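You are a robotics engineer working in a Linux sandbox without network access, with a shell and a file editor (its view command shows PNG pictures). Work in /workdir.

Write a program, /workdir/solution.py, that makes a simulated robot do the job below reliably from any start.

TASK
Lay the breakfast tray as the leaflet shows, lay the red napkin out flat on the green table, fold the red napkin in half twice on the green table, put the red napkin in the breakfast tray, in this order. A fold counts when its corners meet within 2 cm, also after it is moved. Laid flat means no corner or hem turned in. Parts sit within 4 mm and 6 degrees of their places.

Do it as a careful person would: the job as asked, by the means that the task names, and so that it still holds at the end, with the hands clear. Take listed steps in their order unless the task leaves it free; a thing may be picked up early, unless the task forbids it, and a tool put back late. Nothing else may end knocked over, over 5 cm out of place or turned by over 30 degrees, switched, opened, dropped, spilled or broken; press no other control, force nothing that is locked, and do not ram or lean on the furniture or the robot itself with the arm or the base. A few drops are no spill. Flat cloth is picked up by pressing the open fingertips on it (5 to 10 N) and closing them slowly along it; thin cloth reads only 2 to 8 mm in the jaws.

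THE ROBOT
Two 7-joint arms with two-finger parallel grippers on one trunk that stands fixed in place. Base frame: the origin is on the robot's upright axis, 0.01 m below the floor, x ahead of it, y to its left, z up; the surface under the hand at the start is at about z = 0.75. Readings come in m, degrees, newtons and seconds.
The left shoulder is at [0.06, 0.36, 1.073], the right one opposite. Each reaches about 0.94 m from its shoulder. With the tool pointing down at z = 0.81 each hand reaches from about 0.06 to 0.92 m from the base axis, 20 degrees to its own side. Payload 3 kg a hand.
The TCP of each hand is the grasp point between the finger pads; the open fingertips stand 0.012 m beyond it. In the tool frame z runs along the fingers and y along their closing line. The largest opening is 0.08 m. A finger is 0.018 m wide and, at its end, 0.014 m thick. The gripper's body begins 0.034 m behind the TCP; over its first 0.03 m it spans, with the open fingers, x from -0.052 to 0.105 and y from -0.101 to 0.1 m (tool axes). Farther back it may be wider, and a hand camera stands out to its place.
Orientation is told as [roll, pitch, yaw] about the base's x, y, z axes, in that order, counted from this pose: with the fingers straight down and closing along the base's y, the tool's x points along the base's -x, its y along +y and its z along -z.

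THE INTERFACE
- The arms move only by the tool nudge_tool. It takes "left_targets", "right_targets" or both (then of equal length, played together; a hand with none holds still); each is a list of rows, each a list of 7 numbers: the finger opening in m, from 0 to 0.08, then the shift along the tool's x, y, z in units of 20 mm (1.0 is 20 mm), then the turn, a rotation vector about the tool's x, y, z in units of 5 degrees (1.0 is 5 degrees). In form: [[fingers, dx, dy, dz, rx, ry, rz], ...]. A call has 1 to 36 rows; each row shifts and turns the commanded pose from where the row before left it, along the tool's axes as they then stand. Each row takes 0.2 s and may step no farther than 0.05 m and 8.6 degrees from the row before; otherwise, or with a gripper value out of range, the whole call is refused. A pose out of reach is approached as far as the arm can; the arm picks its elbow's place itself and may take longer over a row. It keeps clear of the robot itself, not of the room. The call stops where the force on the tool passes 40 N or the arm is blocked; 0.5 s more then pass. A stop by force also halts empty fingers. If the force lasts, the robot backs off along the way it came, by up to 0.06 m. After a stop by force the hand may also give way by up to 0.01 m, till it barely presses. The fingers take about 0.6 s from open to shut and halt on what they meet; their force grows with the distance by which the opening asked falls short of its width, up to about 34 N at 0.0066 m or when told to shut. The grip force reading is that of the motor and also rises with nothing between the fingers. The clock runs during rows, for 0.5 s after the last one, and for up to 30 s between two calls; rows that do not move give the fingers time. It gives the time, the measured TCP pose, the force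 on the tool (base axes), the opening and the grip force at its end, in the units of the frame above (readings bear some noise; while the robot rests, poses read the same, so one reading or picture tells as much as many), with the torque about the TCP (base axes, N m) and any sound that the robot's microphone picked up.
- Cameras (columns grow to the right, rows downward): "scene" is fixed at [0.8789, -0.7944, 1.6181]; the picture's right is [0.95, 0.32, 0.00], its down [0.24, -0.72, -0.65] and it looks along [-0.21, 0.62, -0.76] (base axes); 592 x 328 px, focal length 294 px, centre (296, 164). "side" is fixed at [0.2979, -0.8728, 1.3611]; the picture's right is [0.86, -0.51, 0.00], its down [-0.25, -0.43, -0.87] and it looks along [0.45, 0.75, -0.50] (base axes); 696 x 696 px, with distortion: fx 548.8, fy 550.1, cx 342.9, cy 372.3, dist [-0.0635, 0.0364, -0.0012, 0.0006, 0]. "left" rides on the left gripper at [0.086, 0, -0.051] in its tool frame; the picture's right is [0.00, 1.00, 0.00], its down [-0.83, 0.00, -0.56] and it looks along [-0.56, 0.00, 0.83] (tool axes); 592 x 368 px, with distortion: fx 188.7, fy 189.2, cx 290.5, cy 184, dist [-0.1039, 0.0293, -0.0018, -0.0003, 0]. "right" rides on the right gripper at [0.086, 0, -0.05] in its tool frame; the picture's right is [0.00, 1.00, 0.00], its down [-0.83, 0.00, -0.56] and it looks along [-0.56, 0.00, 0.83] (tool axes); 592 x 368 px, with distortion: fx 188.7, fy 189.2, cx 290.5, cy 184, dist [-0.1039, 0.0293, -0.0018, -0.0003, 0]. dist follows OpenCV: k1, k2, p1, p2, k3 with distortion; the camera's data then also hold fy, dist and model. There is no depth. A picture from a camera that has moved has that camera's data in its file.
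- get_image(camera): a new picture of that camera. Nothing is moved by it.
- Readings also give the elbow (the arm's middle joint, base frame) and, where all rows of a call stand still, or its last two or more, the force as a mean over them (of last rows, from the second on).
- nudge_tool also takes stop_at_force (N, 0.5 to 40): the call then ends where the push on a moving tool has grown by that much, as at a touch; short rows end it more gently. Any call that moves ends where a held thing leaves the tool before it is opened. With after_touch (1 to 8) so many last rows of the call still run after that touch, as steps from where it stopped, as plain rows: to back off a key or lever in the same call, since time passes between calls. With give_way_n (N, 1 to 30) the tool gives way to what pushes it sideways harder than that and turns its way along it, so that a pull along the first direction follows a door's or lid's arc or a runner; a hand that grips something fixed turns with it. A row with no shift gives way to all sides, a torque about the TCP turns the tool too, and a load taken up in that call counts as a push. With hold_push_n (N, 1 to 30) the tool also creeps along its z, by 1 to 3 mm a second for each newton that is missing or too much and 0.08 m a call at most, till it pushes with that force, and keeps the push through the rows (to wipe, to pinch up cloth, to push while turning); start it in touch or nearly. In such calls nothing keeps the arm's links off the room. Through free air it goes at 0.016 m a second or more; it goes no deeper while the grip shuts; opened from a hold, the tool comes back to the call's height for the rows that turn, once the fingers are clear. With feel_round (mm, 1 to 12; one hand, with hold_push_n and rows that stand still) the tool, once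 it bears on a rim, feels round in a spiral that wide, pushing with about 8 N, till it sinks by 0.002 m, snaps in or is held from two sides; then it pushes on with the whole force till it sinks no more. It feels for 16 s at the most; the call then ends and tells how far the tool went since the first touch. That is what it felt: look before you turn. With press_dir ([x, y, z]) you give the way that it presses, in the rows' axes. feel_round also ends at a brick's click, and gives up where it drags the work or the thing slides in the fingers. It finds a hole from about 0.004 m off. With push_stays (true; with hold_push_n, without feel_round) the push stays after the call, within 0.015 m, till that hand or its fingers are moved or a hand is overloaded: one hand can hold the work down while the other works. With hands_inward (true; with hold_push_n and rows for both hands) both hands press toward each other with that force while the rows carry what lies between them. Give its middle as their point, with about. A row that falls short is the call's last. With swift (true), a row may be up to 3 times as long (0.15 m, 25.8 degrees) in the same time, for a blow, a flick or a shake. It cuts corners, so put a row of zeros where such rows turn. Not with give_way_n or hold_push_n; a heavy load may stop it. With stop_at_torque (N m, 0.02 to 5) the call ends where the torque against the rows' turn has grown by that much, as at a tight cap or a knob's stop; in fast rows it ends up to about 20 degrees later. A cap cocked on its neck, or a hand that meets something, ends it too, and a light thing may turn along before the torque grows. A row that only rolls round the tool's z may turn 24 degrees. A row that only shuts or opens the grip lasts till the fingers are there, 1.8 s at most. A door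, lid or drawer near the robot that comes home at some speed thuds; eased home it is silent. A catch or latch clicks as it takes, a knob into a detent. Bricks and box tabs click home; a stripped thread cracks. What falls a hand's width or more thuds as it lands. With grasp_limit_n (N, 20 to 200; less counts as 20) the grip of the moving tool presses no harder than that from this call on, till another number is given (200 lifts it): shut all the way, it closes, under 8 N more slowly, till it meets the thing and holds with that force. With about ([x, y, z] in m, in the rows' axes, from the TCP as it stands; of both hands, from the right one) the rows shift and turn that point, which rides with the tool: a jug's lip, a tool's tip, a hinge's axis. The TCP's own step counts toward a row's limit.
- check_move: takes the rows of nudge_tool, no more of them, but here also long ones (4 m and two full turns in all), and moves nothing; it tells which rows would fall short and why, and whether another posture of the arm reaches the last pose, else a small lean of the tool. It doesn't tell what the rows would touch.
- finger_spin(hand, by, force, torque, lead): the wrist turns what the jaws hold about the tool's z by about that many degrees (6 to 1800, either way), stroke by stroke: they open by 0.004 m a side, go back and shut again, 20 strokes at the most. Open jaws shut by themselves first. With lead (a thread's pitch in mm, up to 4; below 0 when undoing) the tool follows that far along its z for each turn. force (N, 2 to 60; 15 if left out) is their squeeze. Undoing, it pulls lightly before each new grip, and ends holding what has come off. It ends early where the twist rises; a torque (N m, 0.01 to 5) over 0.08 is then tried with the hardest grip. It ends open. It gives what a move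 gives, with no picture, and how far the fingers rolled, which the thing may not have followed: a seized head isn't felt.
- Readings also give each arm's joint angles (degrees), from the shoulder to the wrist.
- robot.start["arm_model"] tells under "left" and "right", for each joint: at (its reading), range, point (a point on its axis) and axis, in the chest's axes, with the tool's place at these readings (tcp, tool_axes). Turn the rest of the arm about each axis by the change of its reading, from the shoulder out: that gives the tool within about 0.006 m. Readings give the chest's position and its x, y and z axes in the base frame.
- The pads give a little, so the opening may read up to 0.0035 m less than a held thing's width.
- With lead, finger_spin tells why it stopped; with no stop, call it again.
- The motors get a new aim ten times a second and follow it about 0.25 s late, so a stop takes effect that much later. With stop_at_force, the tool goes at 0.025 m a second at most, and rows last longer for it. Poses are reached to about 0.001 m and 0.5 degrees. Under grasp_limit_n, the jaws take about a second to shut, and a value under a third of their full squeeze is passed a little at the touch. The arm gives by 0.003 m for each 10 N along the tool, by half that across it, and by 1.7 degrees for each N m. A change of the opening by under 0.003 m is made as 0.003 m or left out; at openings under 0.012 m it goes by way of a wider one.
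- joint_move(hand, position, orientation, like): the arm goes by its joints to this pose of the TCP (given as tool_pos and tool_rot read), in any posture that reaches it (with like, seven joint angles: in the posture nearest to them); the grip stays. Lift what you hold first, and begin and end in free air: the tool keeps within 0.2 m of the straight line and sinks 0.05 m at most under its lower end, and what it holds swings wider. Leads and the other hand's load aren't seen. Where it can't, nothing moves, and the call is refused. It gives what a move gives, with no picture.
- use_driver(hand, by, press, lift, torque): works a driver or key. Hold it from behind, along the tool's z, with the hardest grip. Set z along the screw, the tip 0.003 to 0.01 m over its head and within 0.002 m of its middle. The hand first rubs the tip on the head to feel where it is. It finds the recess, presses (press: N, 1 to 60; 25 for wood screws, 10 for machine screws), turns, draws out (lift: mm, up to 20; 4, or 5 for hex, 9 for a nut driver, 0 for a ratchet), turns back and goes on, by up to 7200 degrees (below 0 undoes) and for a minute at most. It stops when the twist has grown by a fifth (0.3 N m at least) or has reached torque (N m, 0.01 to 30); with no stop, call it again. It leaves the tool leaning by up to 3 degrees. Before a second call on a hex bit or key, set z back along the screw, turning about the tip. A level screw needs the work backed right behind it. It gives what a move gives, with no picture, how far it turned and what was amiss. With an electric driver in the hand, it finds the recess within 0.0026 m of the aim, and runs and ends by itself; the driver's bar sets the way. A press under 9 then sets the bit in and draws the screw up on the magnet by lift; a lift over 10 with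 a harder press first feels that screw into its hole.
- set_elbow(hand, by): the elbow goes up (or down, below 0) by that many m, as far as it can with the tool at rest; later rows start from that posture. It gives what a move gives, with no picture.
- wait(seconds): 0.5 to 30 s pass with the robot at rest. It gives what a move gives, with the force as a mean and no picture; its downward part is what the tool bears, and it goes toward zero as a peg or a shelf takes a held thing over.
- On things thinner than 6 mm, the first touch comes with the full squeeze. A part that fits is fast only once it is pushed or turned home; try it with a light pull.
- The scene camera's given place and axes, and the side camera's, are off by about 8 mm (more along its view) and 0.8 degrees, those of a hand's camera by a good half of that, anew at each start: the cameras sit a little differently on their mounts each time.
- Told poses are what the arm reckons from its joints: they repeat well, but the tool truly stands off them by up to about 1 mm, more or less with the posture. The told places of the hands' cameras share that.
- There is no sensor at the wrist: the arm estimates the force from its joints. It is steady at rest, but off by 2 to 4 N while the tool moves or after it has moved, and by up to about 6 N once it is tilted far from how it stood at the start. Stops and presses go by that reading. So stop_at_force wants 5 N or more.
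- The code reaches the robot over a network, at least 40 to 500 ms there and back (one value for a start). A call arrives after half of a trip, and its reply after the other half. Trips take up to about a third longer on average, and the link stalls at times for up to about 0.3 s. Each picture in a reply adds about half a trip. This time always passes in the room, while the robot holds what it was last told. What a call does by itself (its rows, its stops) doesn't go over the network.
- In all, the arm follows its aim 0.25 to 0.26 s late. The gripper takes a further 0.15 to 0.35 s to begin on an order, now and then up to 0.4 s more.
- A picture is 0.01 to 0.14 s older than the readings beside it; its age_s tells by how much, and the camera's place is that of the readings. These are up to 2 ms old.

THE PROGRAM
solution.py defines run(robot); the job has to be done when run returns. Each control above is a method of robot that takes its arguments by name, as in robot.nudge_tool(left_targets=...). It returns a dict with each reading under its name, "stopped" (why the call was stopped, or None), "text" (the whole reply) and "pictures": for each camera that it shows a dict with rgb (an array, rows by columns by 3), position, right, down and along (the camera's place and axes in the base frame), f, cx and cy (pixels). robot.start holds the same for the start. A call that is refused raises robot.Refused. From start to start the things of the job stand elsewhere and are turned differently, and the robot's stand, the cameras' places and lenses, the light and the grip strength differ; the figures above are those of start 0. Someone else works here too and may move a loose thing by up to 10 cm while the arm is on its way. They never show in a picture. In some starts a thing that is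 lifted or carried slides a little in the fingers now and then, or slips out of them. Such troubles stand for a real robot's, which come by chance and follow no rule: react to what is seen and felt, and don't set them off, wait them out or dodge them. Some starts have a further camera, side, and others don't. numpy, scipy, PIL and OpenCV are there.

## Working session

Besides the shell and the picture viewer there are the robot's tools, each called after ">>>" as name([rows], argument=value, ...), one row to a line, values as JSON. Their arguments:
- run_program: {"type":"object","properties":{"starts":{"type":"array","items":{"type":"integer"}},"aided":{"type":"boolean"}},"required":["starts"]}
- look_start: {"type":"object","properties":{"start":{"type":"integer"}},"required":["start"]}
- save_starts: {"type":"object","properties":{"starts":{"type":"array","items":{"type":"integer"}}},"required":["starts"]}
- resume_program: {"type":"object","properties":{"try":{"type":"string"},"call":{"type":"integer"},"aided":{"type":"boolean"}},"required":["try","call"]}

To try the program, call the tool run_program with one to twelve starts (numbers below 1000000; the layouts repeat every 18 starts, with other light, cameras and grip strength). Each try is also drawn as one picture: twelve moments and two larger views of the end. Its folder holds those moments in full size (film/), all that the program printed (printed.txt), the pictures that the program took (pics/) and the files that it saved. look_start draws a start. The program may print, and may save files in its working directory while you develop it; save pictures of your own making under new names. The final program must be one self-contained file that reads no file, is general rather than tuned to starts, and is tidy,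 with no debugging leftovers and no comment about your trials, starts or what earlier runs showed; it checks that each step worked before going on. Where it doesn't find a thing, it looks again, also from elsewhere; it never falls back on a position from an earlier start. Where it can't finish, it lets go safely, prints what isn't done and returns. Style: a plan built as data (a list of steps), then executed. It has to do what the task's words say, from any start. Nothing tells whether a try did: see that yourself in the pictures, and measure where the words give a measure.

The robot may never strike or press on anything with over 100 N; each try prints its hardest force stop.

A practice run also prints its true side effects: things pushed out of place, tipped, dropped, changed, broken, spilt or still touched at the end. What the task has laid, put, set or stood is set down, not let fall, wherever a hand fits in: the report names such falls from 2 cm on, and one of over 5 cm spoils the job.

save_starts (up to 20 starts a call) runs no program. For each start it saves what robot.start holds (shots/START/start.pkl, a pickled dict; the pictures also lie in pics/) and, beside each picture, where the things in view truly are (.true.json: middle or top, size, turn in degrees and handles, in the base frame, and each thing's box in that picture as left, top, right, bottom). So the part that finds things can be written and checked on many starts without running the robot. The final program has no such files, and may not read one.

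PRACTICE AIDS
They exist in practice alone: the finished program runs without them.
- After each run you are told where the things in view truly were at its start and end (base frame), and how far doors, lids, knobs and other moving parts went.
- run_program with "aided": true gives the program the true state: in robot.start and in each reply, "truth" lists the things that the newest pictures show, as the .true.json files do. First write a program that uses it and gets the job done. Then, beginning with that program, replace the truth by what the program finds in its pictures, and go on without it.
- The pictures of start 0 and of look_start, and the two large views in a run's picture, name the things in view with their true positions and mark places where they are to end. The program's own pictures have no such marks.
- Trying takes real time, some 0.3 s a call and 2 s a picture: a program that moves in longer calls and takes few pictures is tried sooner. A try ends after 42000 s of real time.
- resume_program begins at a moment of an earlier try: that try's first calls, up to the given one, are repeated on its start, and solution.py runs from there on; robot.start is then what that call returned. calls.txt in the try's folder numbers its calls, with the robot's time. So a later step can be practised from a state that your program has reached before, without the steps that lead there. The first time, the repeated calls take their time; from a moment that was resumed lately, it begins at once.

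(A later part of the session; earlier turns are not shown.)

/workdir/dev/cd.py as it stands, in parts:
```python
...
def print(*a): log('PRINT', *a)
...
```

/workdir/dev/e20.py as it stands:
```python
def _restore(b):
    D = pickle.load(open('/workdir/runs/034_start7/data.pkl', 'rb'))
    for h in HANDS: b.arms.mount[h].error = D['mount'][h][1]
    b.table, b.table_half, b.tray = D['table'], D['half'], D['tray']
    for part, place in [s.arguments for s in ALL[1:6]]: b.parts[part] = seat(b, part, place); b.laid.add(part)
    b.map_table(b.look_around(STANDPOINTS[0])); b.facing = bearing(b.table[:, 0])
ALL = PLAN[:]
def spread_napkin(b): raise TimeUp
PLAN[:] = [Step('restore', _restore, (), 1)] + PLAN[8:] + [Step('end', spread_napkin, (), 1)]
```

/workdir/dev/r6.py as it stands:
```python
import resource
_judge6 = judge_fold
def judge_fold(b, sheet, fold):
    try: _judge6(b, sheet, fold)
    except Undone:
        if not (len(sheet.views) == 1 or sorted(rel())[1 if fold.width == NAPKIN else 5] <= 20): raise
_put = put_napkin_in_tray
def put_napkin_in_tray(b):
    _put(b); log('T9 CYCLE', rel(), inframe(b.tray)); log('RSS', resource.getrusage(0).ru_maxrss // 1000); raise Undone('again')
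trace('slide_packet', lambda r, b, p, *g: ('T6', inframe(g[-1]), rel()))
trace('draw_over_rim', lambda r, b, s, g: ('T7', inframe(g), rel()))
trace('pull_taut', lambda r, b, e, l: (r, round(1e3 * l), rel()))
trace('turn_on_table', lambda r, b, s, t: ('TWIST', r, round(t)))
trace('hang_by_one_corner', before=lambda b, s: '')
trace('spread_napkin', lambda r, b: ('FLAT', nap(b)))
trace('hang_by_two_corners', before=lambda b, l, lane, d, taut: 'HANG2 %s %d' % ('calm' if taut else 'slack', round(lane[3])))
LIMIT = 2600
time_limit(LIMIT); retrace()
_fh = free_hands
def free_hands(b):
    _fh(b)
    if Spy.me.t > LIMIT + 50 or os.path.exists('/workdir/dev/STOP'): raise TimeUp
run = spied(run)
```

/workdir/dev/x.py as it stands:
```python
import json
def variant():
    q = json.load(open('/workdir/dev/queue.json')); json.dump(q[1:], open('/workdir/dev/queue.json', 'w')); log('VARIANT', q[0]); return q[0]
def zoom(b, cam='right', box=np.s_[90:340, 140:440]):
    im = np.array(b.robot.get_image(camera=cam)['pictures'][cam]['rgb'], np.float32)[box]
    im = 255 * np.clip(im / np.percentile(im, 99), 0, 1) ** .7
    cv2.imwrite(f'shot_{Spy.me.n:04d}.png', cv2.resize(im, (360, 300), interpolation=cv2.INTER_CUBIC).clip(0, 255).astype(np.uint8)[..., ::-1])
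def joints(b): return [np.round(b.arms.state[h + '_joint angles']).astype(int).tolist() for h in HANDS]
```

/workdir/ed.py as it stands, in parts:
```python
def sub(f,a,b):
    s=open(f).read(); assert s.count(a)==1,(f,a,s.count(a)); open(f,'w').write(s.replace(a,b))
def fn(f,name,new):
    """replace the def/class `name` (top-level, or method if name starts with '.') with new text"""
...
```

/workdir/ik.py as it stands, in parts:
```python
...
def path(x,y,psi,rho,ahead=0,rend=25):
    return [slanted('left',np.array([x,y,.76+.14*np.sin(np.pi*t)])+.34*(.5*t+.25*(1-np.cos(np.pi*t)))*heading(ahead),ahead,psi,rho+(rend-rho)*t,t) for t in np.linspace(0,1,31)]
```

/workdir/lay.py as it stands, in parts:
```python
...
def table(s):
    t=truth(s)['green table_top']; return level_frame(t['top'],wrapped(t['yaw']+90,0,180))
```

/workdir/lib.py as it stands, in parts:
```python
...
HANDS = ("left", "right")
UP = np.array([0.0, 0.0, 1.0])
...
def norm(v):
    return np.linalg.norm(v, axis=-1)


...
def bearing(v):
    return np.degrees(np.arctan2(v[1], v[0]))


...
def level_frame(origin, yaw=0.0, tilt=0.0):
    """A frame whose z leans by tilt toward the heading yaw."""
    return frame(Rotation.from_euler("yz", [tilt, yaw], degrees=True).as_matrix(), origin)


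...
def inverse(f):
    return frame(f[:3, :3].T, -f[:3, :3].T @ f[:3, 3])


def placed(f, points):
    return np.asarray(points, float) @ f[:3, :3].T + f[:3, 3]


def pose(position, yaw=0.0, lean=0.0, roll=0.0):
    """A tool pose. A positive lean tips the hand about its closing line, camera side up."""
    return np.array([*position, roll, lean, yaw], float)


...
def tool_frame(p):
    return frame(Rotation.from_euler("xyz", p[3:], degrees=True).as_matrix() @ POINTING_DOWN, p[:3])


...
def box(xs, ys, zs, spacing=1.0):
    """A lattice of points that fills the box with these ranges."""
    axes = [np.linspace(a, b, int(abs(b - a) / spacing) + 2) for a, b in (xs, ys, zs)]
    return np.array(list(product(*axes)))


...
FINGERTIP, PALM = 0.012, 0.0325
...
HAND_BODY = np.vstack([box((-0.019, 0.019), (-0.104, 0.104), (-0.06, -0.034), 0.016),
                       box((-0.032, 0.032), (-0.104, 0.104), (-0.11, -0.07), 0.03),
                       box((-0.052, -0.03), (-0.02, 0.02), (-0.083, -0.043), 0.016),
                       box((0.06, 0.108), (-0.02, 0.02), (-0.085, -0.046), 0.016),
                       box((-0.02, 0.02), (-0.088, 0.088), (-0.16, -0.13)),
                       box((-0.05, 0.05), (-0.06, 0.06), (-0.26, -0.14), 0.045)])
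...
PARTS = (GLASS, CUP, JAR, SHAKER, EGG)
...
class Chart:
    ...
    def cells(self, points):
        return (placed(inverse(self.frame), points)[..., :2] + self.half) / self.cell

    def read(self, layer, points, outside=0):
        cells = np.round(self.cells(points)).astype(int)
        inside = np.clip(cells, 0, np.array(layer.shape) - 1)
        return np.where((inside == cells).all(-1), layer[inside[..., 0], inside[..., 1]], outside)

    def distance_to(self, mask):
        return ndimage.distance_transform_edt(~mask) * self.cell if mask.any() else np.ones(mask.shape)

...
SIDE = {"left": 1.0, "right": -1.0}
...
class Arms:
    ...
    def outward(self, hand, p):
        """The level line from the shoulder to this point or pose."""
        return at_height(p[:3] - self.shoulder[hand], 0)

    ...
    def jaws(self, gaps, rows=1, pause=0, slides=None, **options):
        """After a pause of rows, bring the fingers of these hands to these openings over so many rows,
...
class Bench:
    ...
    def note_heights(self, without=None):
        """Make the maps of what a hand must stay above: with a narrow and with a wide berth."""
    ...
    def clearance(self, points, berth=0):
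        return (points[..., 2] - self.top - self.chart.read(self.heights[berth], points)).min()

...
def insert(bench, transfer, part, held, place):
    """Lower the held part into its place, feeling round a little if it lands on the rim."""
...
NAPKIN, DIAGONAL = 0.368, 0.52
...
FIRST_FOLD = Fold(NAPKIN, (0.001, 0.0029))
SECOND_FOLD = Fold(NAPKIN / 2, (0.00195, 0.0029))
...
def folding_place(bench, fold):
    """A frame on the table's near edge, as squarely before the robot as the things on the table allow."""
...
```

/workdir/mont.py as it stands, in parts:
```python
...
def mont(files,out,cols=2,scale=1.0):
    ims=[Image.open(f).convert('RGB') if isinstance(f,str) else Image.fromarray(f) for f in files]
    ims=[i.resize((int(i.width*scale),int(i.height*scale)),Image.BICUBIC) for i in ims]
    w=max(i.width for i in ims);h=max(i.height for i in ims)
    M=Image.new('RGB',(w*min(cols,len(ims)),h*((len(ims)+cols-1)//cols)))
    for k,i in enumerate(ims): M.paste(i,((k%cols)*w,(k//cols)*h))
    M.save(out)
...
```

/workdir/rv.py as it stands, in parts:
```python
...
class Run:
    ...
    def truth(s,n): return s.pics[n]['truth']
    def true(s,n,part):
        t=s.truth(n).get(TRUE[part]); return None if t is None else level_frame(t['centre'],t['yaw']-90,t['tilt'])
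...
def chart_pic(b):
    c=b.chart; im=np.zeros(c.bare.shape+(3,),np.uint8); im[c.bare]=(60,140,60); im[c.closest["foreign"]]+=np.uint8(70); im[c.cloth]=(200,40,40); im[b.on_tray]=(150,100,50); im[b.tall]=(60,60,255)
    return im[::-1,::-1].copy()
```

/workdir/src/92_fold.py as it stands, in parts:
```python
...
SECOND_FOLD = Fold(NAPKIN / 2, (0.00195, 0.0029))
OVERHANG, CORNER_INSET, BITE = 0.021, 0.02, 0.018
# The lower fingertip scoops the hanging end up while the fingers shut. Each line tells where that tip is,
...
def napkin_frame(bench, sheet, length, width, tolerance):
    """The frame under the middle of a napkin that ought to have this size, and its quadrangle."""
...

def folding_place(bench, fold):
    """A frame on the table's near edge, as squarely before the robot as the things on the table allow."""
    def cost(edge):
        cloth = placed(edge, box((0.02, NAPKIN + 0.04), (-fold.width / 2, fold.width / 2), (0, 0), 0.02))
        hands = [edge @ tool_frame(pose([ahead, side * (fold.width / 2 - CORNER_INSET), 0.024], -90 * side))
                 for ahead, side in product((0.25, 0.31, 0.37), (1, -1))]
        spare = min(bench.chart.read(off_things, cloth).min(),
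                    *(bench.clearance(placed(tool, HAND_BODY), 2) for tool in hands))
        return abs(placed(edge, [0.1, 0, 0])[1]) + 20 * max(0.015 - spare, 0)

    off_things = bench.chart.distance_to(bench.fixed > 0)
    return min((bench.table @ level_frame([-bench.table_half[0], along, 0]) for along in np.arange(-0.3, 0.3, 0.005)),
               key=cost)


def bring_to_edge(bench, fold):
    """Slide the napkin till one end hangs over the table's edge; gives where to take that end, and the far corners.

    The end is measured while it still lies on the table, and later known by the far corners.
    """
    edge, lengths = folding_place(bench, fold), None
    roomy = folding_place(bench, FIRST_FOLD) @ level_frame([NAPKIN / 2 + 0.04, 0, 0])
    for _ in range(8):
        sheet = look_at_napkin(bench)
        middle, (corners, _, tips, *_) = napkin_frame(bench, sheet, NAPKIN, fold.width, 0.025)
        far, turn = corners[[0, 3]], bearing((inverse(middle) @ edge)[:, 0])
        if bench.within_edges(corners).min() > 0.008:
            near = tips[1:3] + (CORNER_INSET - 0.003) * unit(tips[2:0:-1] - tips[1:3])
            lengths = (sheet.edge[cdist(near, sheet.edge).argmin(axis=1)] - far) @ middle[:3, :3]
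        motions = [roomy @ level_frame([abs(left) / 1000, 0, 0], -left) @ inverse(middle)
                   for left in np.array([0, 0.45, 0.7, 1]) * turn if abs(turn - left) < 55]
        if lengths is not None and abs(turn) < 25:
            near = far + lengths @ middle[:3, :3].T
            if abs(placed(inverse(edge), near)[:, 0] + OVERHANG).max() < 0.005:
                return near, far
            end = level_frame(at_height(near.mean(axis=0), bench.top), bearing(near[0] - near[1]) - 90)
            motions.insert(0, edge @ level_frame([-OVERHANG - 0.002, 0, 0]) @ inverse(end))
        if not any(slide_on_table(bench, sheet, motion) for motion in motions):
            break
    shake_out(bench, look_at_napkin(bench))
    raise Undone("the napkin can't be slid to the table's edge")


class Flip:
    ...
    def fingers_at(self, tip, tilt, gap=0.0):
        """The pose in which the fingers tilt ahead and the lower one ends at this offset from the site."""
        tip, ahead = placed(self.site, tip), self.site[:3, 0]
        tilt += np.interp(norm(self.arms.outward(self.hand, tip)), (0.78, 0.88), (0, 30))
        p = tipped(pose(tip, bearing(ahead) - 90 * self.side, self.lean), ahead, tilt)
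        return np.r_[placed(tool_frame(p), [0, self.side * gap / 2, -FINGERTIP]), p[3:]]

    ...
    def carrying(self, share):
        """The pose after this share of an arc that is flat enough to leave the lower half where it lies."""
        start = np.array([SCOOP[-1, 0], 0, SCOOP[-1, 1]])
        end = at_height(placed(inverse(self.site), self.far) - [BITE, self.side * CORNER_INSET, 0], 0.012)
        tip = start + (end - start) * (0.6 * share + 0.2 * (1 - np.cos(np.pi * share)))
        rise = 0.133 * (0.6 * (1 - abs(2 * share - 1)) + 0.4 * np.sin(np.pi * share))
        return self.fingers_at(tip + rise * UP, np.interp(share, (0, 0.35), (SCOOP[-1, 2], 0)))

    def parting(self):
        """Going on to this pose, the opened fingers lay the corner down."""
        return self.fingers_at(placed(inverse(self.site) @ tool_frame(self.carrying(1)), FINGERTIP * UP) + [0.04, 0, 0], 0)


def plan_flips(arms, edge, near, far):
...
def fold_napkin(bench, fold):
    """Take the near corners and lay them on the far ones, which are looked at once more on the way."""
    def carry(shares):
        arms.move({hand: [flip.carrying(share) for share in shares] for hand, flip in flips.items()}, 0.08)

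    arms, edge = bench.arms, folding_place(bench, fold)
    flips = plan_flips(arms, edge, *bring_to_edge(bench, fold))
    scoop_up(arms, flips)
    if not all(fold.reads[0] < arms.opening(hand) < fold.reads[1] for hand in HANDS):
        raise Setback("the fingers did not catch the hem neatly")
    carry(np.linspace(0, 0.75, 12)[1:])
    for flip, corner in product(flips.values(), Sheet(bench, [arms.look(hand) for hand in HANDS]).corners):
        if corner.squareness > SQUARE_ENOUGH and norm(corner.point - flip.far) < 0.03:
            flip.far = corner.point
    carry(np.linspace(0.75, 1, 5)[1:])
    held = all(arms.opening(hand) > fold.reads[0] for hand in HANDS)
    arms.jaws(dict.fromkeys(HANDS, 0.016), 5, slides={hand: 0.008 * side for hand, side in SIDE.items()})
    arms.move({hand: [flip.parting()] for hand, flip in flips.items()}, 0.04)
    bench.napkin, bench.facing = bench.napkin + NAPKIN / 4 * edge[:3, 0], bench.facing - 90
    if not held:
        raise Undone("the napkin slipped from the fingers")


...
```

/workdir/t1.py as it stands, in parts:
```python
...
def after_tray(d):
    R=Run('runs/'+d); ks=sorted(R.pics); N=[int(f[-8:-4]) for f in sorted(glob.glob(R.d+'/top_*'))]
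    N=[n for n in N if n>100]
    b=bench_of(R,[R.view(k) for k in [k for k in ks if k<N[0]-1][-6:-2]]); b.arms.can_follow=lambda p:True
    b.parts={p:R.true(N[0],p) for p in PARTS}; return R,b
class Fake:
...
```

```bash
cd /workdir && cat > t31.py <<'EOF'
from t1 import *
ims=[]
for d in sys.argv[1:]:
    R,b=after_tray(d)
    im=chart_pic(b)[::-1,::-1].copy(); im[(b.fixed>0)&~b.tall&~b.on_tray]=(255,255,0)
    for fold,col in ((FIRST_FOLD,(255,255,255)),(SECOND_FOLD,(0,255,255))):
        e=folding_place(b,fold)
        c=b.chart.cells(placed(e,[[0,fold.width/2,0],[.347,fold.width/2,0],[.347,-fold.width/2,0],[0,-fold.width/2,0]])).round().astype(np.int32)[:,::-1]
        cv2.polylines(im,[c.copy()],True,col,1)
        print(d,placed(inverse(b.table),e[:3,3])[1].round(3),e[:3,3],round(bearing(b.table[:,0])),end=' | ')
    print()
    ims.append(im[::-1,::-1][:220,:310])
while len(ims)%4: ims.append(ims[0]*0)
Image.fromarray(np.vstack([np.hstack(ims[k:k+4]) for k in range(0,len(ims),4)])).save('pics/a.png')
EOF
python t31.py 034_start7 $(cd runs; ls -d 117_start* 092_start5[457]* 092_start6[1468] 092_start7*); grep -n "HAND_BODY\|UNDER_WRIST" src/20_shapes.py; grep -n -i "rest" runs/135_start7/printed.txt | head -3
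```

```text
034_start7 0.2 [0.3  0.05 0.75] 2 | 034_start7 0.14 [ 0.3  -0.01  0.75] 2 | 
092_start54 0.175 [0.41 0.2  0.75] 1 | 092_start54 0.085 [0.41 0.11 0.75] 1 | 
092_start55 0.19 [ 0.28 -0.05  0.74] 11 | 092_start55 0.225 [ 0.27 -0.02  0.74] 11 | 
092_start57 0.175 [ 0.35 -0.    0.74] 3 | 092_start57 0.175 [ 0.35 -0.    0.74] 3 | 
092_start61 0.2 [0.3  0.05 0.74] 2 | 092_start61 0.14 [ 0.3  -0.01  0.74] 2 | 
092_start64 0.285 [0.47 0.2  0.74] -2 | 092_start64 0.195 [0.47 0.11 0.74] -2 | 
092_start66 0.19 [0.25 0.12 0.74] 3 | 092_start66 0.1 [0.26 0.03 0.74] 3 | 
092_start68 0.08 [ 0.42 -0.    0.74] 1 | 092_start68 0.08 [ 0.42 -0.    0.74] 1 | 
092_start70 0.19 [ 0.27 -0.05  0.73] -5 | 092_start70 0.245 [0.28 0.01 0.73] -5 | 
092_start71 0.205 [0.38 0.22 0.75] 8 | 092_start71 0.115 [0.39 0.13 0.75] 8 | 
117_start56 0.17 [0.35 0.16 0.73] 10 | 117_start56 0.08 [0.37 0.07 0.73] 10 | 
117_start58 0.195 [0.42 0.2  0.73] -6 | 117_start58 0.11 [0.41 0.12 0.73] -6 | 
117_start59 0.19 [0.36 0.11 0.73] -11 | 117_start59 0.1 [0.34 0.02 0.73] -11 | 
117_start60 0.195 [0.39 0.11 0.73] -10 | 117_start60 0.105 [0.38 0.02 0.73] -10 | 
117_start62 0.1 [0.31 0.01 0.74] -5 | 117_start62 0.1 [0.31 0.01 0.74] -5 | 
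117_start63 0.175 [0.29 0.09 0.75] 4 | 117_start63 0.085 [ 0.29 -0.    0.75] 4 | 
117_start65 0.155 [0.25 0.12 0.74] 6 | 117_start65 0.065 [0.26 0.03 0.74] 6 | 
117_start67 0.005 [0.37 0.04 0.73] 4 | 117_start67 -0.045 [ 0.38 -0.01  0.73] 4 | 
117_start87 0.065 [0.27 0.01 0.75] -6 | 117_start87 0.065 [0.27 0.01 0.75] -6 | 
117_start88 0.185 [ 0.27 -0.05  0.73] -5 | 117_start88 0.245 [0.28 0.01 0.73] -5 | 
14:HAND_BODY = np.vstack([box((-0.019, 0.019), (-0.104, 0.104), (-0.06, -0.034), 0.016),
23:UNDER_WRIST = box((-0.18, -0.02), (-0.13, 0.055), (-0.045, -0.045), 0.06)[::2]
```

View /workdir/pics/a.png

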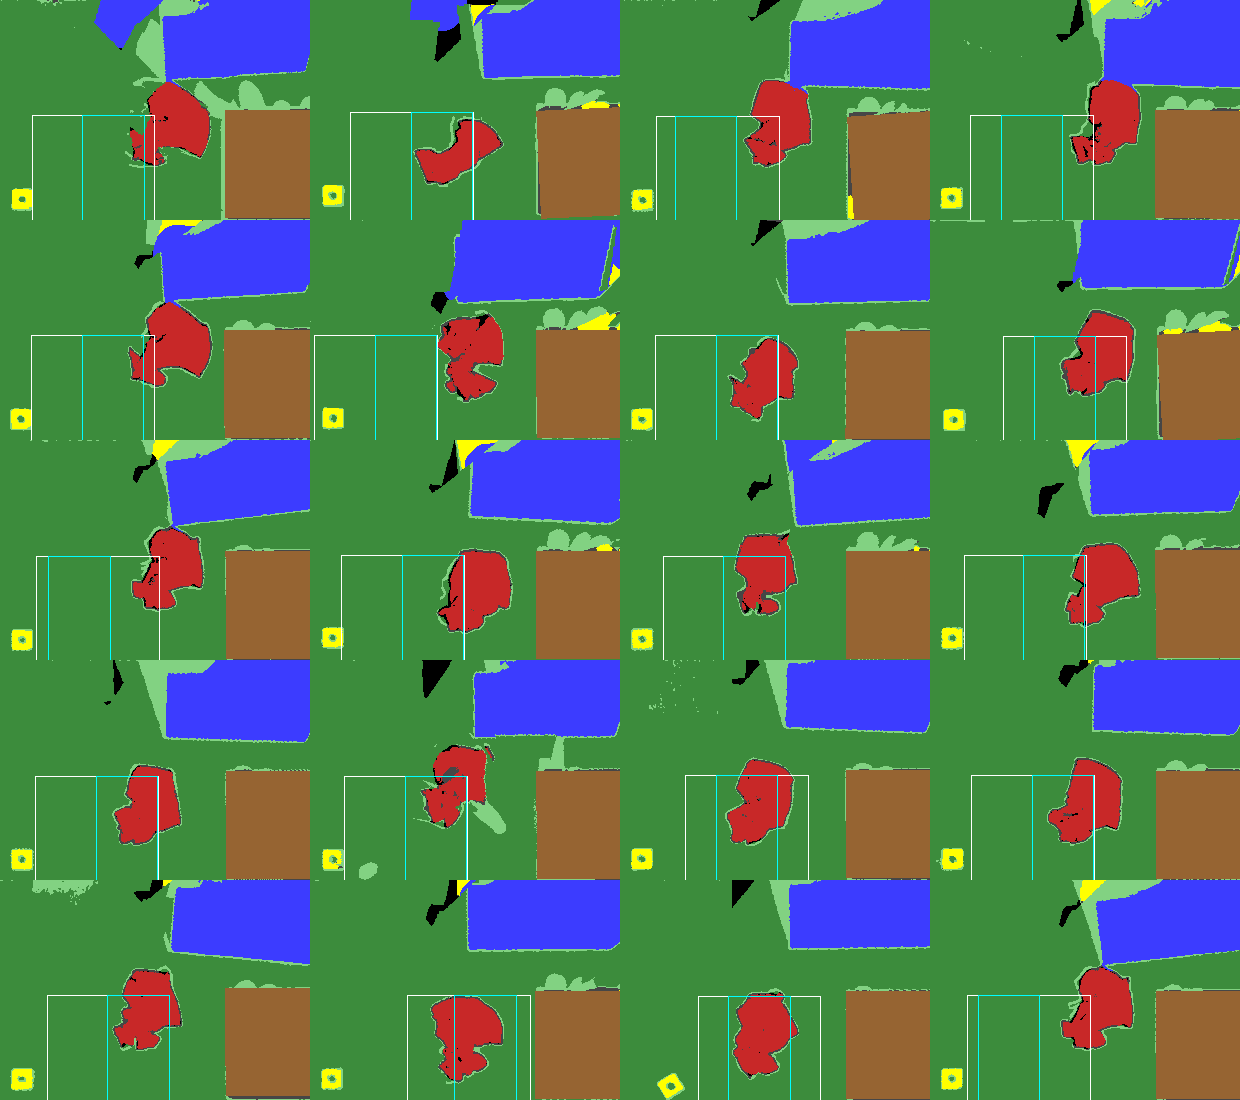

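```bash
cd /workdir && cat > /tmp/a.py <<'EOF'
import sys; sys.path.insert(0,'/workdir')
from t1 import *
R,b=after_tray('092_start64')
ks=sorted(R.pics)
for k in ks[:4]+ks[60:64]:
    t=R.truth(k); print(k,[(n,placed(inverse(b.table),v['centre']).round(2).tolist()) for n,v in t.items() if 'rest' in n])
mont([v.rgb.astype(np.uint8) for v in b.views],2,1) if 0 else Image.fromarray(np.vstack([np.hstack([v.rgb for v in b.views[k:k+2]]) for k in (0,2)]).astype(np.uint8)).save('pics/a.png')
EOF
python /tmp/a.py; sed -n 1,40p src/20_shapes.py
```

```text
2 [('egg rest', [-0.25, 0.41, 0.01])]
3 [('egg rest', [-0.25, 0.41, 0.01])]
4 [('egg rest', [-0.25, 0.41, 0.01])]
5 [('egg rest', [-0.25, 0.41, 0.01])]
142 [('egg rest', [-0.25, 0.41, 0.01])]
144 [('egg rest', [-0.25, 0.41, 0.01])]
146 [('egg rest', [-0.25, 0.41, 0.01])]
148 [('egg rest', [-0.25, 0.41, 0.01])]
# ---------------------------------------------------------------- shapes of the things

# An outline is what edges a shape shows to an eye: points, tangents (the inside lies to their
# left) and for each the change of colour on the way out; a cue of zeros stands for any change.
Outline = namedtuple("Outline", "points tangents cues")
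ANY_CHANGE, BRIGHTER, GREENER = (0.0, 0.0, 0.0), (0.33, 0.33, 0.33), (-0.62, 1.0, 0.0)

FINGERTIP, PALM = 0.012, 0.0325
OPEN = 0.08
PAD_EDGES = 0.001 * np.array([
    [[9.3, 49.1, 9.2], [9.3, 38.8, 9.0]], [[9.2, 49.2, -6.0], [9.2, 49.4, 8.9]],
    [[-8.9, 40.0, -5.5], [-8.9, 49.3, -5.5]], [[-8.0, 40.1, 0.7], [-9.0, 40.0, -5.7]],
    [[-5.9, 39.8, 11.3], [-7.8, 39.8, 7.6]]])
HAND_BODY = np.vstack([box((-0.019, 0.019), (-0.104, 0.104), (-0.06, -0.034), 0.016),
                       box((-0.032, 0.032), (-0.104, 0.104), (-0.11, -0.07), 0.03),
                       box((-0.052, -0.03), (-0.02, 0.02), (-0.083, -0.043), 0.016),
                       box((0.06, 0.108), (-0.02, 0.02), (-0.085, -0.046), 0.016),
                       box((-0.02, 0.02), (-0.088, 0.088), (-0.16, -0.13)),
                       box((-0.05, 0.05), (-0.06, 0.06), (-0.26, -0.14), 0.045)])
# The left forearm's core and wrist's underside, in a level frame at the top of the hand, x away from the shoulder.
FOREARM = np.vstack([[0, 0, 0], [-0.088, -0.04, 0], box((-0.36, -0.14), (-0.078, 0), (0, 0), 0.05)[::2]])
FOREARM_RADIUS = 0.045
UNDER_WRIST = box((-0.18, -0.02), (-0.13, 0.055), (-0.045, -0.045), 0.06)[::2]
LINE_OF_SIGHT = np.linspace([0.08, 0, -0.045], [0.03, 0, 0.0], 8)

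TRAY_HALF = np.array([0.158, 0.124])
TRAY_TOP, TRAY_FLOOR = 0.018, 0.006
TRAY_BED, TRAY_BED_HALF = np.array([-0.034, 0.0, TRAY_FLOOR]), 0.118
WELLS = [(0.121, 0.080, 0.0265), (0.121, 0.020, 0.0215), (0.121, -0.036, 0.0225), (0.121, -0.088, 0.0175)]


def joined(pieces):
    """One outline from (points, tangents, cue) pieces."""
    return Outline(*(np.concatenate([np.broadcast_to(piece[k], piece[0].shape) for piece in pieces])
                     for k in range(3)))


def finger_points(gap):
    """Points that fill the two fingers, in the tool's frame."""
    one = np.vstack([box((-0.009, 0.009), (0, 0.014), (-0.006, FINGERTIP)),
```

View /workdir/pics/a.png

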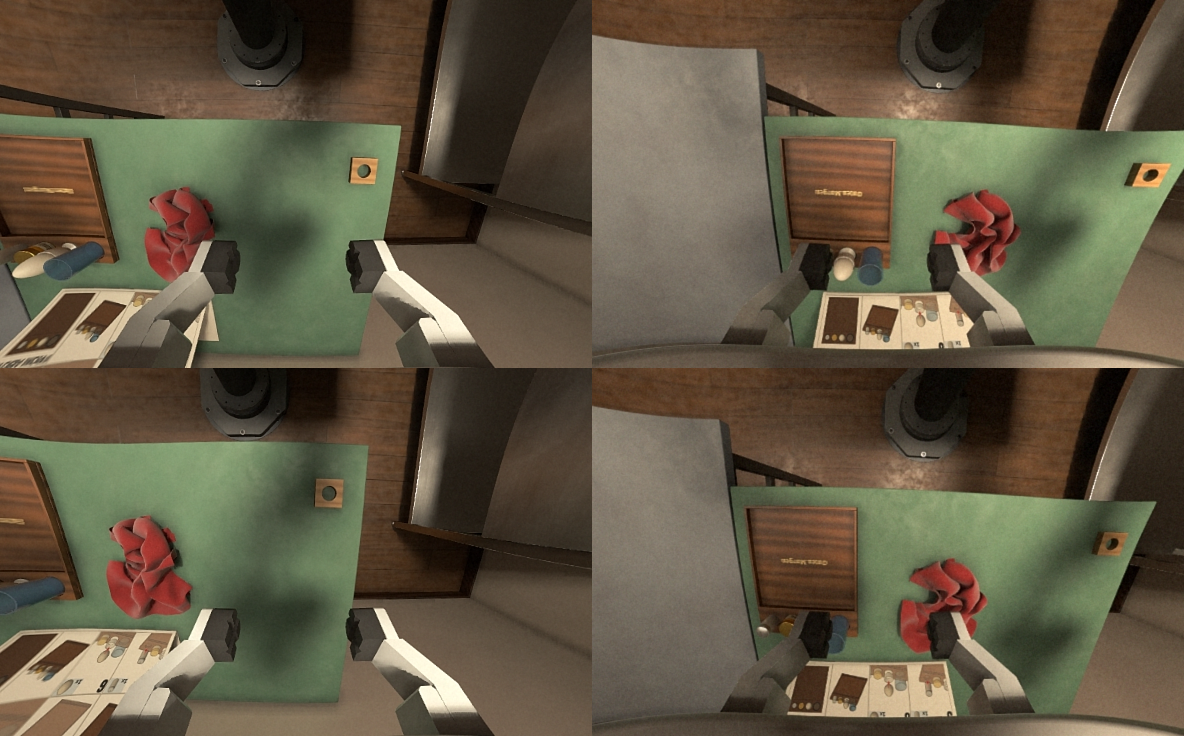

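```bash
cd /workdir && cat > /tmp/e.py <<'EOF'
import sys; sys.path.insert(0,'/workdir')
from ed import *
f='src/92_fold.py'
fn(f,'folding_place','''def folding_place(bench, fold):
    """A frame on the table's near edge, as squarely before the robot as the things on the table allow."""
    def cost(edge):
        cloth = placed(edge, box((0.02, NAPKIN), (-fold.width / 2, fold.width / 2), (0, 0), 0.02))
        hands = [edge @ tool_frame(pose([ahead, side * (fold.width / 2 - CORNER_INSET), 0.024], -90 * side))
                 for ahead, side in product((0.25, 0.28, 0.31), (1, -1))]
        lacking = [0.045 - bench.chart.read(off_things, cloth).min(),
                   0.015 - min(bench.clearance(placed(tool, HAND_BODY), 2) for tool in hands)]
        return abs(placed(edge, [0.1, 0, 0])[1]) + 20 * np.maximum(lacking, 0).sum()

    off_things = bench.chart.distance_to(bench.fixed > 0)
    return min((bench.table @ level_frame([-bench.table_half[0], along, 0]) for along in np.arange(-0.3, 0.3, 0.005)),
               key=cost)
''')
fn(f,'.parting','''    def parting(self):
        """Going on to this pose, the opened fingers lay the corner down, while the palm stays back."""
        tip = placed(inverse(self.site) @ tool_frame(self.carrying(1)), FINGERTIP * UP)
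        return self.fingers_at(tip + [0.035, 0, 0.004], 18, LOOSE_GAP)
''')
sub(f,'OVERHANG, CORNER_INSET, BITE = 0.021, 0.02, 0.018','OVERHANG, CORNER_INSET, BITE, LOOSE_GAP = 0.021, 0.02, 0.018, 0.016')
sub(f,'arms.jaws(dict.fromkeys(HANDS, 0.016), 5, slides={hand: 0.008 * side for hand, side in SIDE.items()})','arms.jaws(dict.fromkeys(HANDS, LOOSE_GAP), 5, slides={hand: side * LOOSE_GAP / 2 for hand, side in SIDE.items()})')
sub(f,'tilt += np.interp(norm(self.arms.outward(self.hand, tip)), (0.78, 0.88), (0, 30))','tilt = max(tilt, np.interp(norm(self.arms.outward(self.hand, tip)), (0.78, 0.88), (0, 24)))')
sub('t1.py',"b.parts={p:R.true(N[0],p) for p in PARTS}; return R,b","b.parts={p:R.true(N[0],p) for p in PARTS if R.true(N[0],p) is not None}; b.note_heights(); return R,b")
EOF
python /tmp/e.py; ./build.sh dev/debug.py dev/cd.py dev/x.py dev/ft.py dev/r6.py dev/e20.py; python t31.py 034_start7 $(cd runs; ls -d 117_start* 092_start5[457]* 092_start6[1468] 092_start7*); cat t30.py; cat ex.sh
```

```text
034_start7 0.14 [ 0.3  -0.01  0.75] 2 | 034_start7 0.14 [ 0.3  -0.01  0.75] 2 | 
092_start54 0.075 [0.41 0.1  0.75] 1 | 092_start54 -0.015 [0.42 0.01 0.75] 1 | 
092_start55 0.155 [ 0.29 -0.09  0.74] 11 | 092_start55 0.225 [ 0.27 -0.02  0.74] 11 | 
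092_start57 0.155 [ 0.35 -0.02  0.74] 3 | 092_start57 0.175 [ 0.35 -0.    0.74] 3 | 
092_start61 0.14 [ 0.3  -0.01  0.74] 2 | 092_start61 0.14 [ 0.3  -0.01  0.74] 2 | 
092_start64 0.095 [0.47 0.01 0.74] -2 | 092_start64 0.095 [0.47 0.01 0.74] -2 | 
092_start66 0.08 [0.26 0.01 0.74] 3 | 092_start66 0.06 [ 0.26 -0.01  0.74] 3 | 
092_start68 0.08 [ 0.42 -0.    0.74] 1 | 092_start68 0.08 [ 0.42 -0.    0.74] 1 | 
092_start70 0.16 [ 0.27 -0.08  0.73] -5 | 092_start70 0.245 [0.28 0.01 0.73] -5 | 
092_start71 0.075 [0.4  0.09 0.75] 8 | 092_start71 -0.015 [ 0.41 -0.    0.75] 8 | 
117_start56 0.08 [0.37 0.07 0.73] 10 | 117_start56 -0.01 [ 0.38 -0.02  0.73] 10 | 
117_start58 0.08 [0.4  0.09 0.73] -6 | 117_start58 0.0 [0.39 0.01 0.73] -6 | 
117_start59 0.1 [0.34 0.02 0.73] -11 | 117_start59 0.1 [0.34 0.02 0.73] -11 | 
117_start60 0.1 [0.38 0.02 0.73] -10 | 117_start60 0.1 [0.38 0.02 0.73] -10 | 
117_start62 0.1 [0.31 0.01 0.74] -5 | 117_start62 0.1 [0.31 0.01 0.74] -5 | 
117_start63 0.08 [ 0.29 -0.01  0.75] 4 | 117_start63 0.08 [ 0.29 -0.01  0.75] 4 | 
117_start65 0.075 [0.26 0.04 0.74] 6 | 117_start65 0.025 [ 0.27 -0.01  0.74] 6 | 
117_start67 0.08 [0.37 0.12 0.73] 4 | 117_start67 -0.015 [0.37 0.02 0.73] 4 | 
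117_start87 0.075 [0.27 0.02 0.75] -6 | 117_start87 0.065 [0.27 0.01 0.75] -6 | 
117_start88 0.155 [ 0.27 -0.08  0.73] -5 | 117_start88 0.245 [0.28 0.01 0.73] -5 | 
"""offline kinematics of the edge fold for all known tables"""
import sys; sys.path.insert(0,'/workdir')
from ik import *
import lib
T=pickle.load(open('/workdir/tables.pkl','rb'))
class B: pass
def poses(b,fold,h):
    E=folding_place(b,fold); s=SIDE[h]; yaw=bearing(E[:,0]); S=SCOOP
    f=Flip(b.arms,h,E,placed(E,[-.021,s*(fold.width/2-.02),0]),placed(E,[.35,s*fold.width/2,0]))
    look=f.fingers_at([.06,.02*s,.13],15,OPEN)
    P=list(np.linspace(look,f.scooping(*S[0,:4]),12))
    for a,c in zip(S,S[1:]): P+=[f.scooping(*m) for m in np.linspace(a[:4],c[:4],int(c[4])+1)[1:]]
    step=abs(np.diff(np.array(P[11:])[:,3:],axis=0)).sum(1).max()
    P+=[f.carrying(t) for t in np.linspace(0,1,30)]+[f.parting()]
    return np.array(P)*[1,s,1,s,1,s],f,min(b.arms.ease(h,p) for p in P[15:]),step
if __name__=='__main__':
  for st in (28,70,55,41,46,7,64,69,3,20,65,36,13):
    b=B(); b.table,b.table_half=T[st][:2]; b.arms=Arms.__new__(Arms); b.arms.shoulder={h:np.array([.06,.36*s,1.073]) for h,s in SIDE.items()}
    for fold in FIRST_FOLD,SECOND_FOLD:
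      out=[]
      for h in HANDS:
        P,f,ease,step=poses(b,fold,h); F=family(tool_frame(P[0]),200)
        Q=np.array([F[norm(F[:,:6]-ELBOW_WIDE).argmin()]]); m=99;e=j=0;inn=1;j6=99;j4=0
        for k,p in enumerate(P):
            Q,m1,e1,i1,_,j1=follow(Q,[p]); m=min(m,m1[0]);e=max(e,e1[0]);inn=min(inn,i1[0]);j6=min(j6,Q[0,5]); j=max(j,j1[0]*(k>14)); j4=max(j4,Q[0,3])
        out.append('%s lean%d ease%d step%d m%d e%d in%d j4 %d j6 %d jmp%d'%(h[0],f.lean,ease*1e3,step,m,e*1e3,inn*100,j4,j6,j))
      print(st,int(fold.width*1e3),' | '.join(out))
#!/bin/sh
for r in "$@"; do grep -hE "VARIANT|[ '][FT][0-9][ ']|Error|Setback|SETBACK|passed its|leant|CANNOT|  ! " runs/${r}_*/log.txt | sed -E "s/^\[([0-9]*) [0-9]*s\]/\1/; s/[,']//g; s/ [a-z_]* \(T/ T/" | cut -c1-${W:-230}; done
```

>>> resume_program(try="034_start7", call=305, aided=true)

```text
start 7: the program ran to its end; ended at 653 s after 30 calls; force stops 0; side effects: none; picture: runs/136_start7/film.png
truly, at the start (base frame, m): blue juice glass middle [0.682, 0.247, 0.79], turned -34.0 degrees; white egg cup middle [0.599, 0.129, 0.775], turned 44.0 degrees; small honey jar middle [0.743, 0.006, 0.772], turned -94.0 degrees; salt shaker middle [0.455, 0.145, 0.781], turned -88.0 degrees; white egg middle [0.517, 0.248, 0.768], turned 46.0 degrees; red napkin middle [0.606, -0.141, 0.769], its own corners [[0.62, -0.041, 0.756], [0.515, -0.115, 0.753], [0.532, -0.257, 0.749], [0.705, -0.144, 0.749]], 31% lying open; green table top [0.658, -0.129, 0.749], turned -88.0 degrees; breakfast tray top [0.488, -0.461, 0.755], turned -88.0 degrees; egg rest middle [0.391, 0.27, 0.756], turned -88.0 degrees; breakfast tray middle [0.522, -0.46, 0.758], turned -88.0 degrees
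truly, at the end (base frame, m): blue juice glass middle [0.638, -0.375, 0.796], turned -35.0 degrees; white egg cup middle [0.641, -0.434, 0.781], turned -61.0 degrees; small honey jar middle [0.644, -0.491, 0.778], turned -49.0 degrees; salt shaker middle [0.646, -0.544, 0.787], turned -43.0 degrees; white egg middle [0.641, -0.434, 0.819], turned -148.0 degrees; red napkin middle [0.461, 0.003, 0.749], its own corners [[0.286, -0.18, 0.745], [0.283, 0.175, 0.737], [0.634, 0.2, 0.749], [0.653, -0.169, 0.749]], 95% lying open; green table top [0.658, -0.129, 0.749], turned -88.0 degrees; breakfast tray top [0.488, -0.462, 0.755], turned -88.0 degrees; egg rest middle [0.391, 0.27, 0.756], turned -88.0 degrees
```

```bash
cd /workdir && ./ex.sh 136 | head -50
```

```text
25 T0 True 2 [[-23 -174 -4] [-12 181 -12] [339 192 0] [344 -177 0]] [355 515 367 352 505 369])
28 SETBACK in bring_to_edge the napkin has lost its shape
```

```bash
cd /workdir && ls runs/136_start7 runs/136_start7/pics | head -40; cat runs/136_start7/log.txt | cut -c1-200 | tail -20; cat mont.py
```

```text
runs/136_start7:
calls.txt
data.pkl
film
film.png
log.txt
pics
printed.txt
solution.py
top_0015.png
top_0018.png
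top_0028.png

runs/136_start7/pics:
350_right.json
350_right.png
352_left.json
352_left.png
353_right.json
353_right.png
355_left.json
355_left.png
356_right.json
356_right.png
358_left.json
358_left.png
359_right.json
359_right.png
361_left.json
361_left.png
362_right.json
362_right.png
364_left.json
364_left.png
365_right.json
365_right.png
367_left.json
367_left.png
368_right.json
368_right.png
[9 621s] bring_to_edge > None
[15 626s] sheet [364 362 360 369] 9 ([[-225, 52, 3], [-208, 412, 0], [152, 409, 0], [143, 40, 0]], 0.96, 14)
[18 630s] sheet [364 359 362 365] 10 ([[-225, 52, 3], [-208, 412, 0], [152, 409, 0], [143, 40, 0]], 0.96, 14)
[25 647s] slide_on_table ('T0', True, 2, [[-23, -174, -4], [-12, 181, -12], [339, 192, 0], [344, -177, 0]], [355, 515, 367, 352, 505, 369])
[28 650s] sheet [343 356 371 366] 14 ([[-375, -34, -4], [-364, 321, -12], [-13, 332, 0], [-8, -37, 0]], 0.95, 15)
[28 650s] SETBACK in bring_to_edge the napkin has lost its shape
[28 650s] PRINT fold the napkin in half: the napkin has lost its shape
[30 653s] END real 41
import sys,glob
from PIL import Image
def mont(files,out,cols=2,scale=1.0):
    ims=[Image.open(f).convert('RGB') if isinstance(f,str) else Image.fromarray(f) for f in files]
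    ims=[i.resize((int(i.width*scale),int(i.height*scale)),Image.BICUBIC) for i in ims]
    w=max(i.width for i in ims);h=max(i.height for i in ims)
    M=Image.new('RGB',(w*min(cols,len(ims)),h*((len(ims)+cols-1)//cols)))
    for k,i in enumerate(ims): M.paste(i,((k%cols)*w,(k//cols)*h))
    M.save(out)
if __name__=='__main__':
    mont(sys.argv[3:],'/workdir/pics/a.png',int(sys.argv[1]),float(sys.argv[2]))
```

```bash
cd /workdir && python - <<'EOF'
from PIL import Image
import numpy as np
from mont import mont
d='runs/136_start7/'
mont([d+'top_0018.png',d+'top_0028.png',d+'pics/367_left.png',d+'pics/368_right.png'],'pics/a.png',2,1.0)
EOF
```

```text
(no output)
```

View /workdir/pics/a.png

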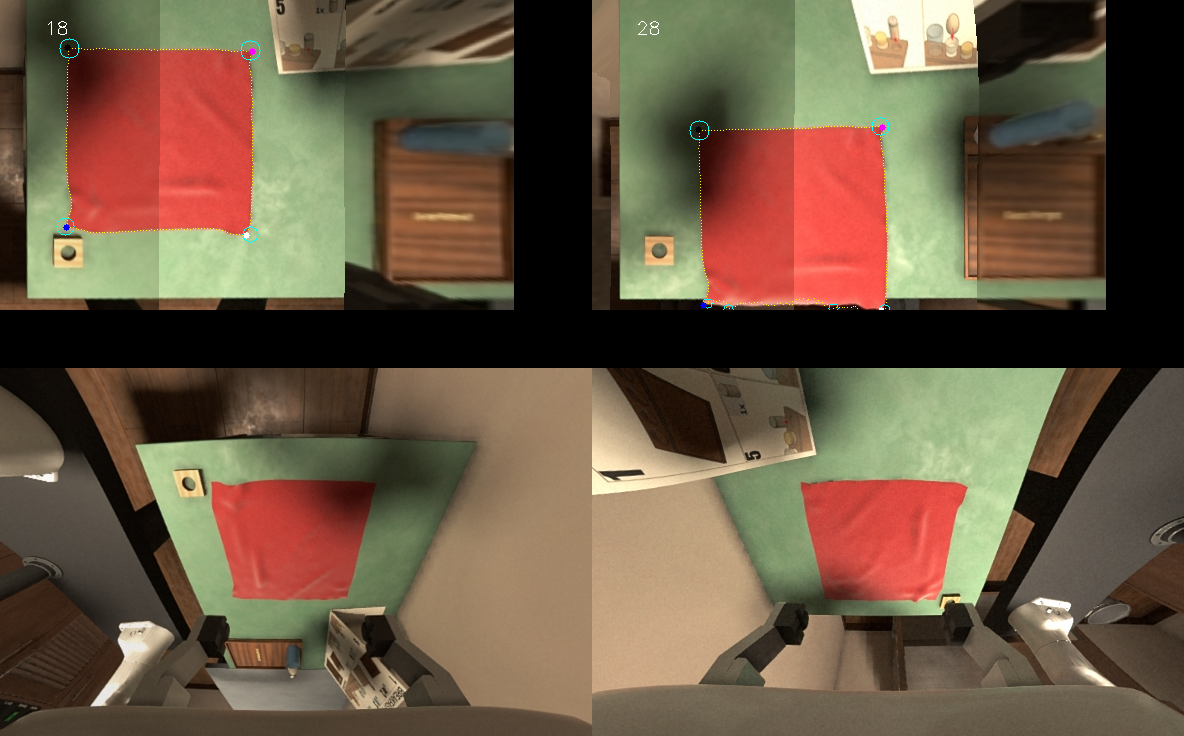

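```bash
cd /workdir && cat > /tmp/e.py <<'EOF'
import sys; sys.path.insert(0,'/workdir')
from ed import *
f='src/92_fold.py'
sub(f,'napkin_frame(bench, sheet, NAPKIN, fold.width, 0.025)','napkin_frame(bench, sheet, NAPKIN - OVERHANG / 2, fold.width, 0.032)')
EOF
python /tmp/e.py; ./build.sh dev/debug.py dev/cd.py dev/x.py dev/ft.py dev/r6.py dev/e20.py
```

```text
(no output)
```

>>> resume_program(try="034_start7", call=305, aided=true)

```text
start 7: the program ran to its end; ended at 867 s after 155 calls; force stops 0; side effects: red napkin is still touched; picture: runs/137_start7/film.png
truly, at the start (base frame, m): blue juice glass middle [0.682, 0.247, 0.79], turned -34.0 degrees; white egg cup middle [0.599, 0.129, 0.775], turned 44.0 degrees; small honey jar middle [0.743, 0.006, 0.772], turned -94.0 degrees; salt shaker middle [0.455, 0.145, 0.781], turned -88.0 degrees; white egg middle [0.517, 0.248, 0.768], turned 46.0 degrees; red napkin middle [0.606, -0.141, 0.769], its own corners [[0.62, -0.041, 0.756], [0.515, -0.115, 0.753], [0.532, -0.257, 0.749], [0.705, -0.144, 0.749]], 31% lying open; green table top [0.658, -0.129, 0.749], turned -88.0 degrees; breakfast tray top [0.488, -0.461, 0.755], turned -88.0 degrees; egg rest middle [0.391, 0.27, 0.756], turned -88.0 degrees; breakfast tray middle [0.522, -0.46, 0.758], turned -88.0 degrees
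truly, at the end (base frame, m): blue juice glass middle [0.638, -0.375, 0.796], turned -35.0 degrees; white egg cup middle [0.641, -0.434, 0.781], turned -61.0 degrees; small honey jar middle [0.644, -0.491, 0.778], turned -49.0 degrees; salt shaker middle [0.646, -0.544, 0.787], turned -43.0 degrees; white egg middle [0.641, -0.434, 0.819], turned -148.0 degrees; red napkin middle [0.468, -0.171, 0.755], its own corners [[0.458, -0.052, 0.75], [0.464, -0.048, 0.751], [0.461, -0.049, 0.754], [0.46, -0.043, 0.749]], 24% lying open; green table top [0.658, -0.129, 0.749], turned -88.0 degrees; breakfast tray top [0.488, -0.462, 0.755], turned -88.0 degrees; breakfast tray middle [0.522, -0.46, 0.758], turned -88.0 degrees; egg rest middle [0.391, 0.27, 0.756], turned -88.0 degrees; breakfast tray leaflet middle [0.874, -0.341, 0.881], turned -84.0 degrees
  File "solution.py", line 2291, in draw_over_rim
    left = norm((end - lift.place)[:2])
                 ~~~~^~~~~~~~~~~~
ValueError: operands could not be broadcast together with shapes (5,) (4,)
```

```bash
cd /workdir && ./ex.sh 137 | head -50
```

```text
25 T0 True 2 [[-24 -173 -7] [-12 183 -11] [340 193 0] [345 -176 0]] [356 517 369 353 507 369])
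28 T1 [[[-22 164] [-22 -160]] [[338 193] [345 -174]]] [[-24 -173 -7] [-12 183 -11] [340 193 0] [345 -176 0]] [356 517 369 353 507 369] [0.302 -0.005 0.749])
28 T1 lean [20 19])
38 T2 4 r41 [[-18 -174 17] [-15 177 16] [340 193 0] [345 -176 0]] [79.8 80.0] 
43 T2 7 r26 [[1 -171 37] [-1 165 40] [340 193 0] [345 -176 0]] [1.8 1.8] ([[8 0 18] [16 0 13]] [[-72 -20 123 162 -58 18 26] [-77 -20 124 161 -70 15 30]])
49 T3 [[329 -165 29] [319 174 32] [353 199 0] [348 -176 0]] [1.8 1.8] [[338 193] [347 -173]] [[8 0 18] [16 0 13]] [[-131 -42 153 112 1 39 -62] [-124 -49 146 104 12 42 -72]]
53 T4 [[347 -167 10] [356 187 2] [356 197 0] [348 -176 0]] [354 364 14 10 363 373])
54   ! set_elbow [left hand out of reach approached as far as the arm can: row 1]
55   ! set_elbow [right hand out of reach approached as far as the arm can: row 1]
58 T5 CHECK 1 True [186 378 183 368] 2 [4 3 3 1] [[356 196] [171 200] [165 -177] [348 -172]] [354 364 14 10 363 373]
70 T0 True 50 [[459 -49 9] [193 187 2] [185 193 0] [466 -55 0]] [356 366 12 10 365 375])
80 T0 True 41 [[405 87 8] [52 97 2] [42 97 0] [415 87 0]] [354 363 13 9 364 373])
90 T0 True 2 [[340 97 8] [-13 94 2] [-20 93 -9] [349 98 0]] [352 360 12 13 361 369])
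91   ! set_elbow [right hand out of reach approached as far as the arm can: row 1]
94 T1 [[[-23 74] [-21 -73]] [[347 97] [354 -86]]] [[340 97 8] [-13 94 2] [-20 93 -9] [349 98 0]] [352 360 12 13 361 369] [0.302 -0.005 0.749])
94 T1 lean [1 2])
104 T2 4 r39 [[340 97 8] [-12 92 15] [-19 90 19] [349 98 0]] [79.4 80.0] 
109 T2 7 r25 [[340 97 8] [2 87 35] [-1 87 39] [349 98 0]] [2.1 2.1] ([[13 1 15] [-159 0 19]] [[-24 41 68 154 -107 54 47] [-30 48 70 156 -112 59 40]])
115 T3 [[338 94 3] [329 90 25] [328 90 30] [346 96 0]] [2.1 2.1] [[347 97] [354 -86]] [[13 1 14] [-155 -5 18]] [[-25 66 59 101 -70 59 -24] [-23 72 63 95 -73 64 -28]]
119 T4 [[341 92 1] [350 91 1] [349 93 6] [349 95 0]] [10 9 9 6 5 6])
122 T5 CHECK 2 True [187 187 188 185] 2 [3 7 3 6] [[349 93] [163 74] [188 -111] [374 -90]] [10 9 9 6 5 6]
132 T6 [[-126 -3 1] [-131 5 1] [-132 3 5] [-135 0 0]] [9 9 10 5 6 7])
135 T5 CHECK 2 True [181 187 185 186] 2 [2 5 2 4] [[17 -21] [142 -153] [277 -23] [149 111]] [9 9 10 5 6 7]
146 T6 [[-122 -2 1] [-128 5 1] [-128 3 5] [-131 1 0]] [9 9 9 4 6 7])
    _put(b); log(T9 CYCLE rel() inframe(b.tray)); log(RSS resource.getrusage(0).ru_maxrss // 1000); raise Undone(again)
ValueError: operands could not be broadcast together with shapes (5) (4) 
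```

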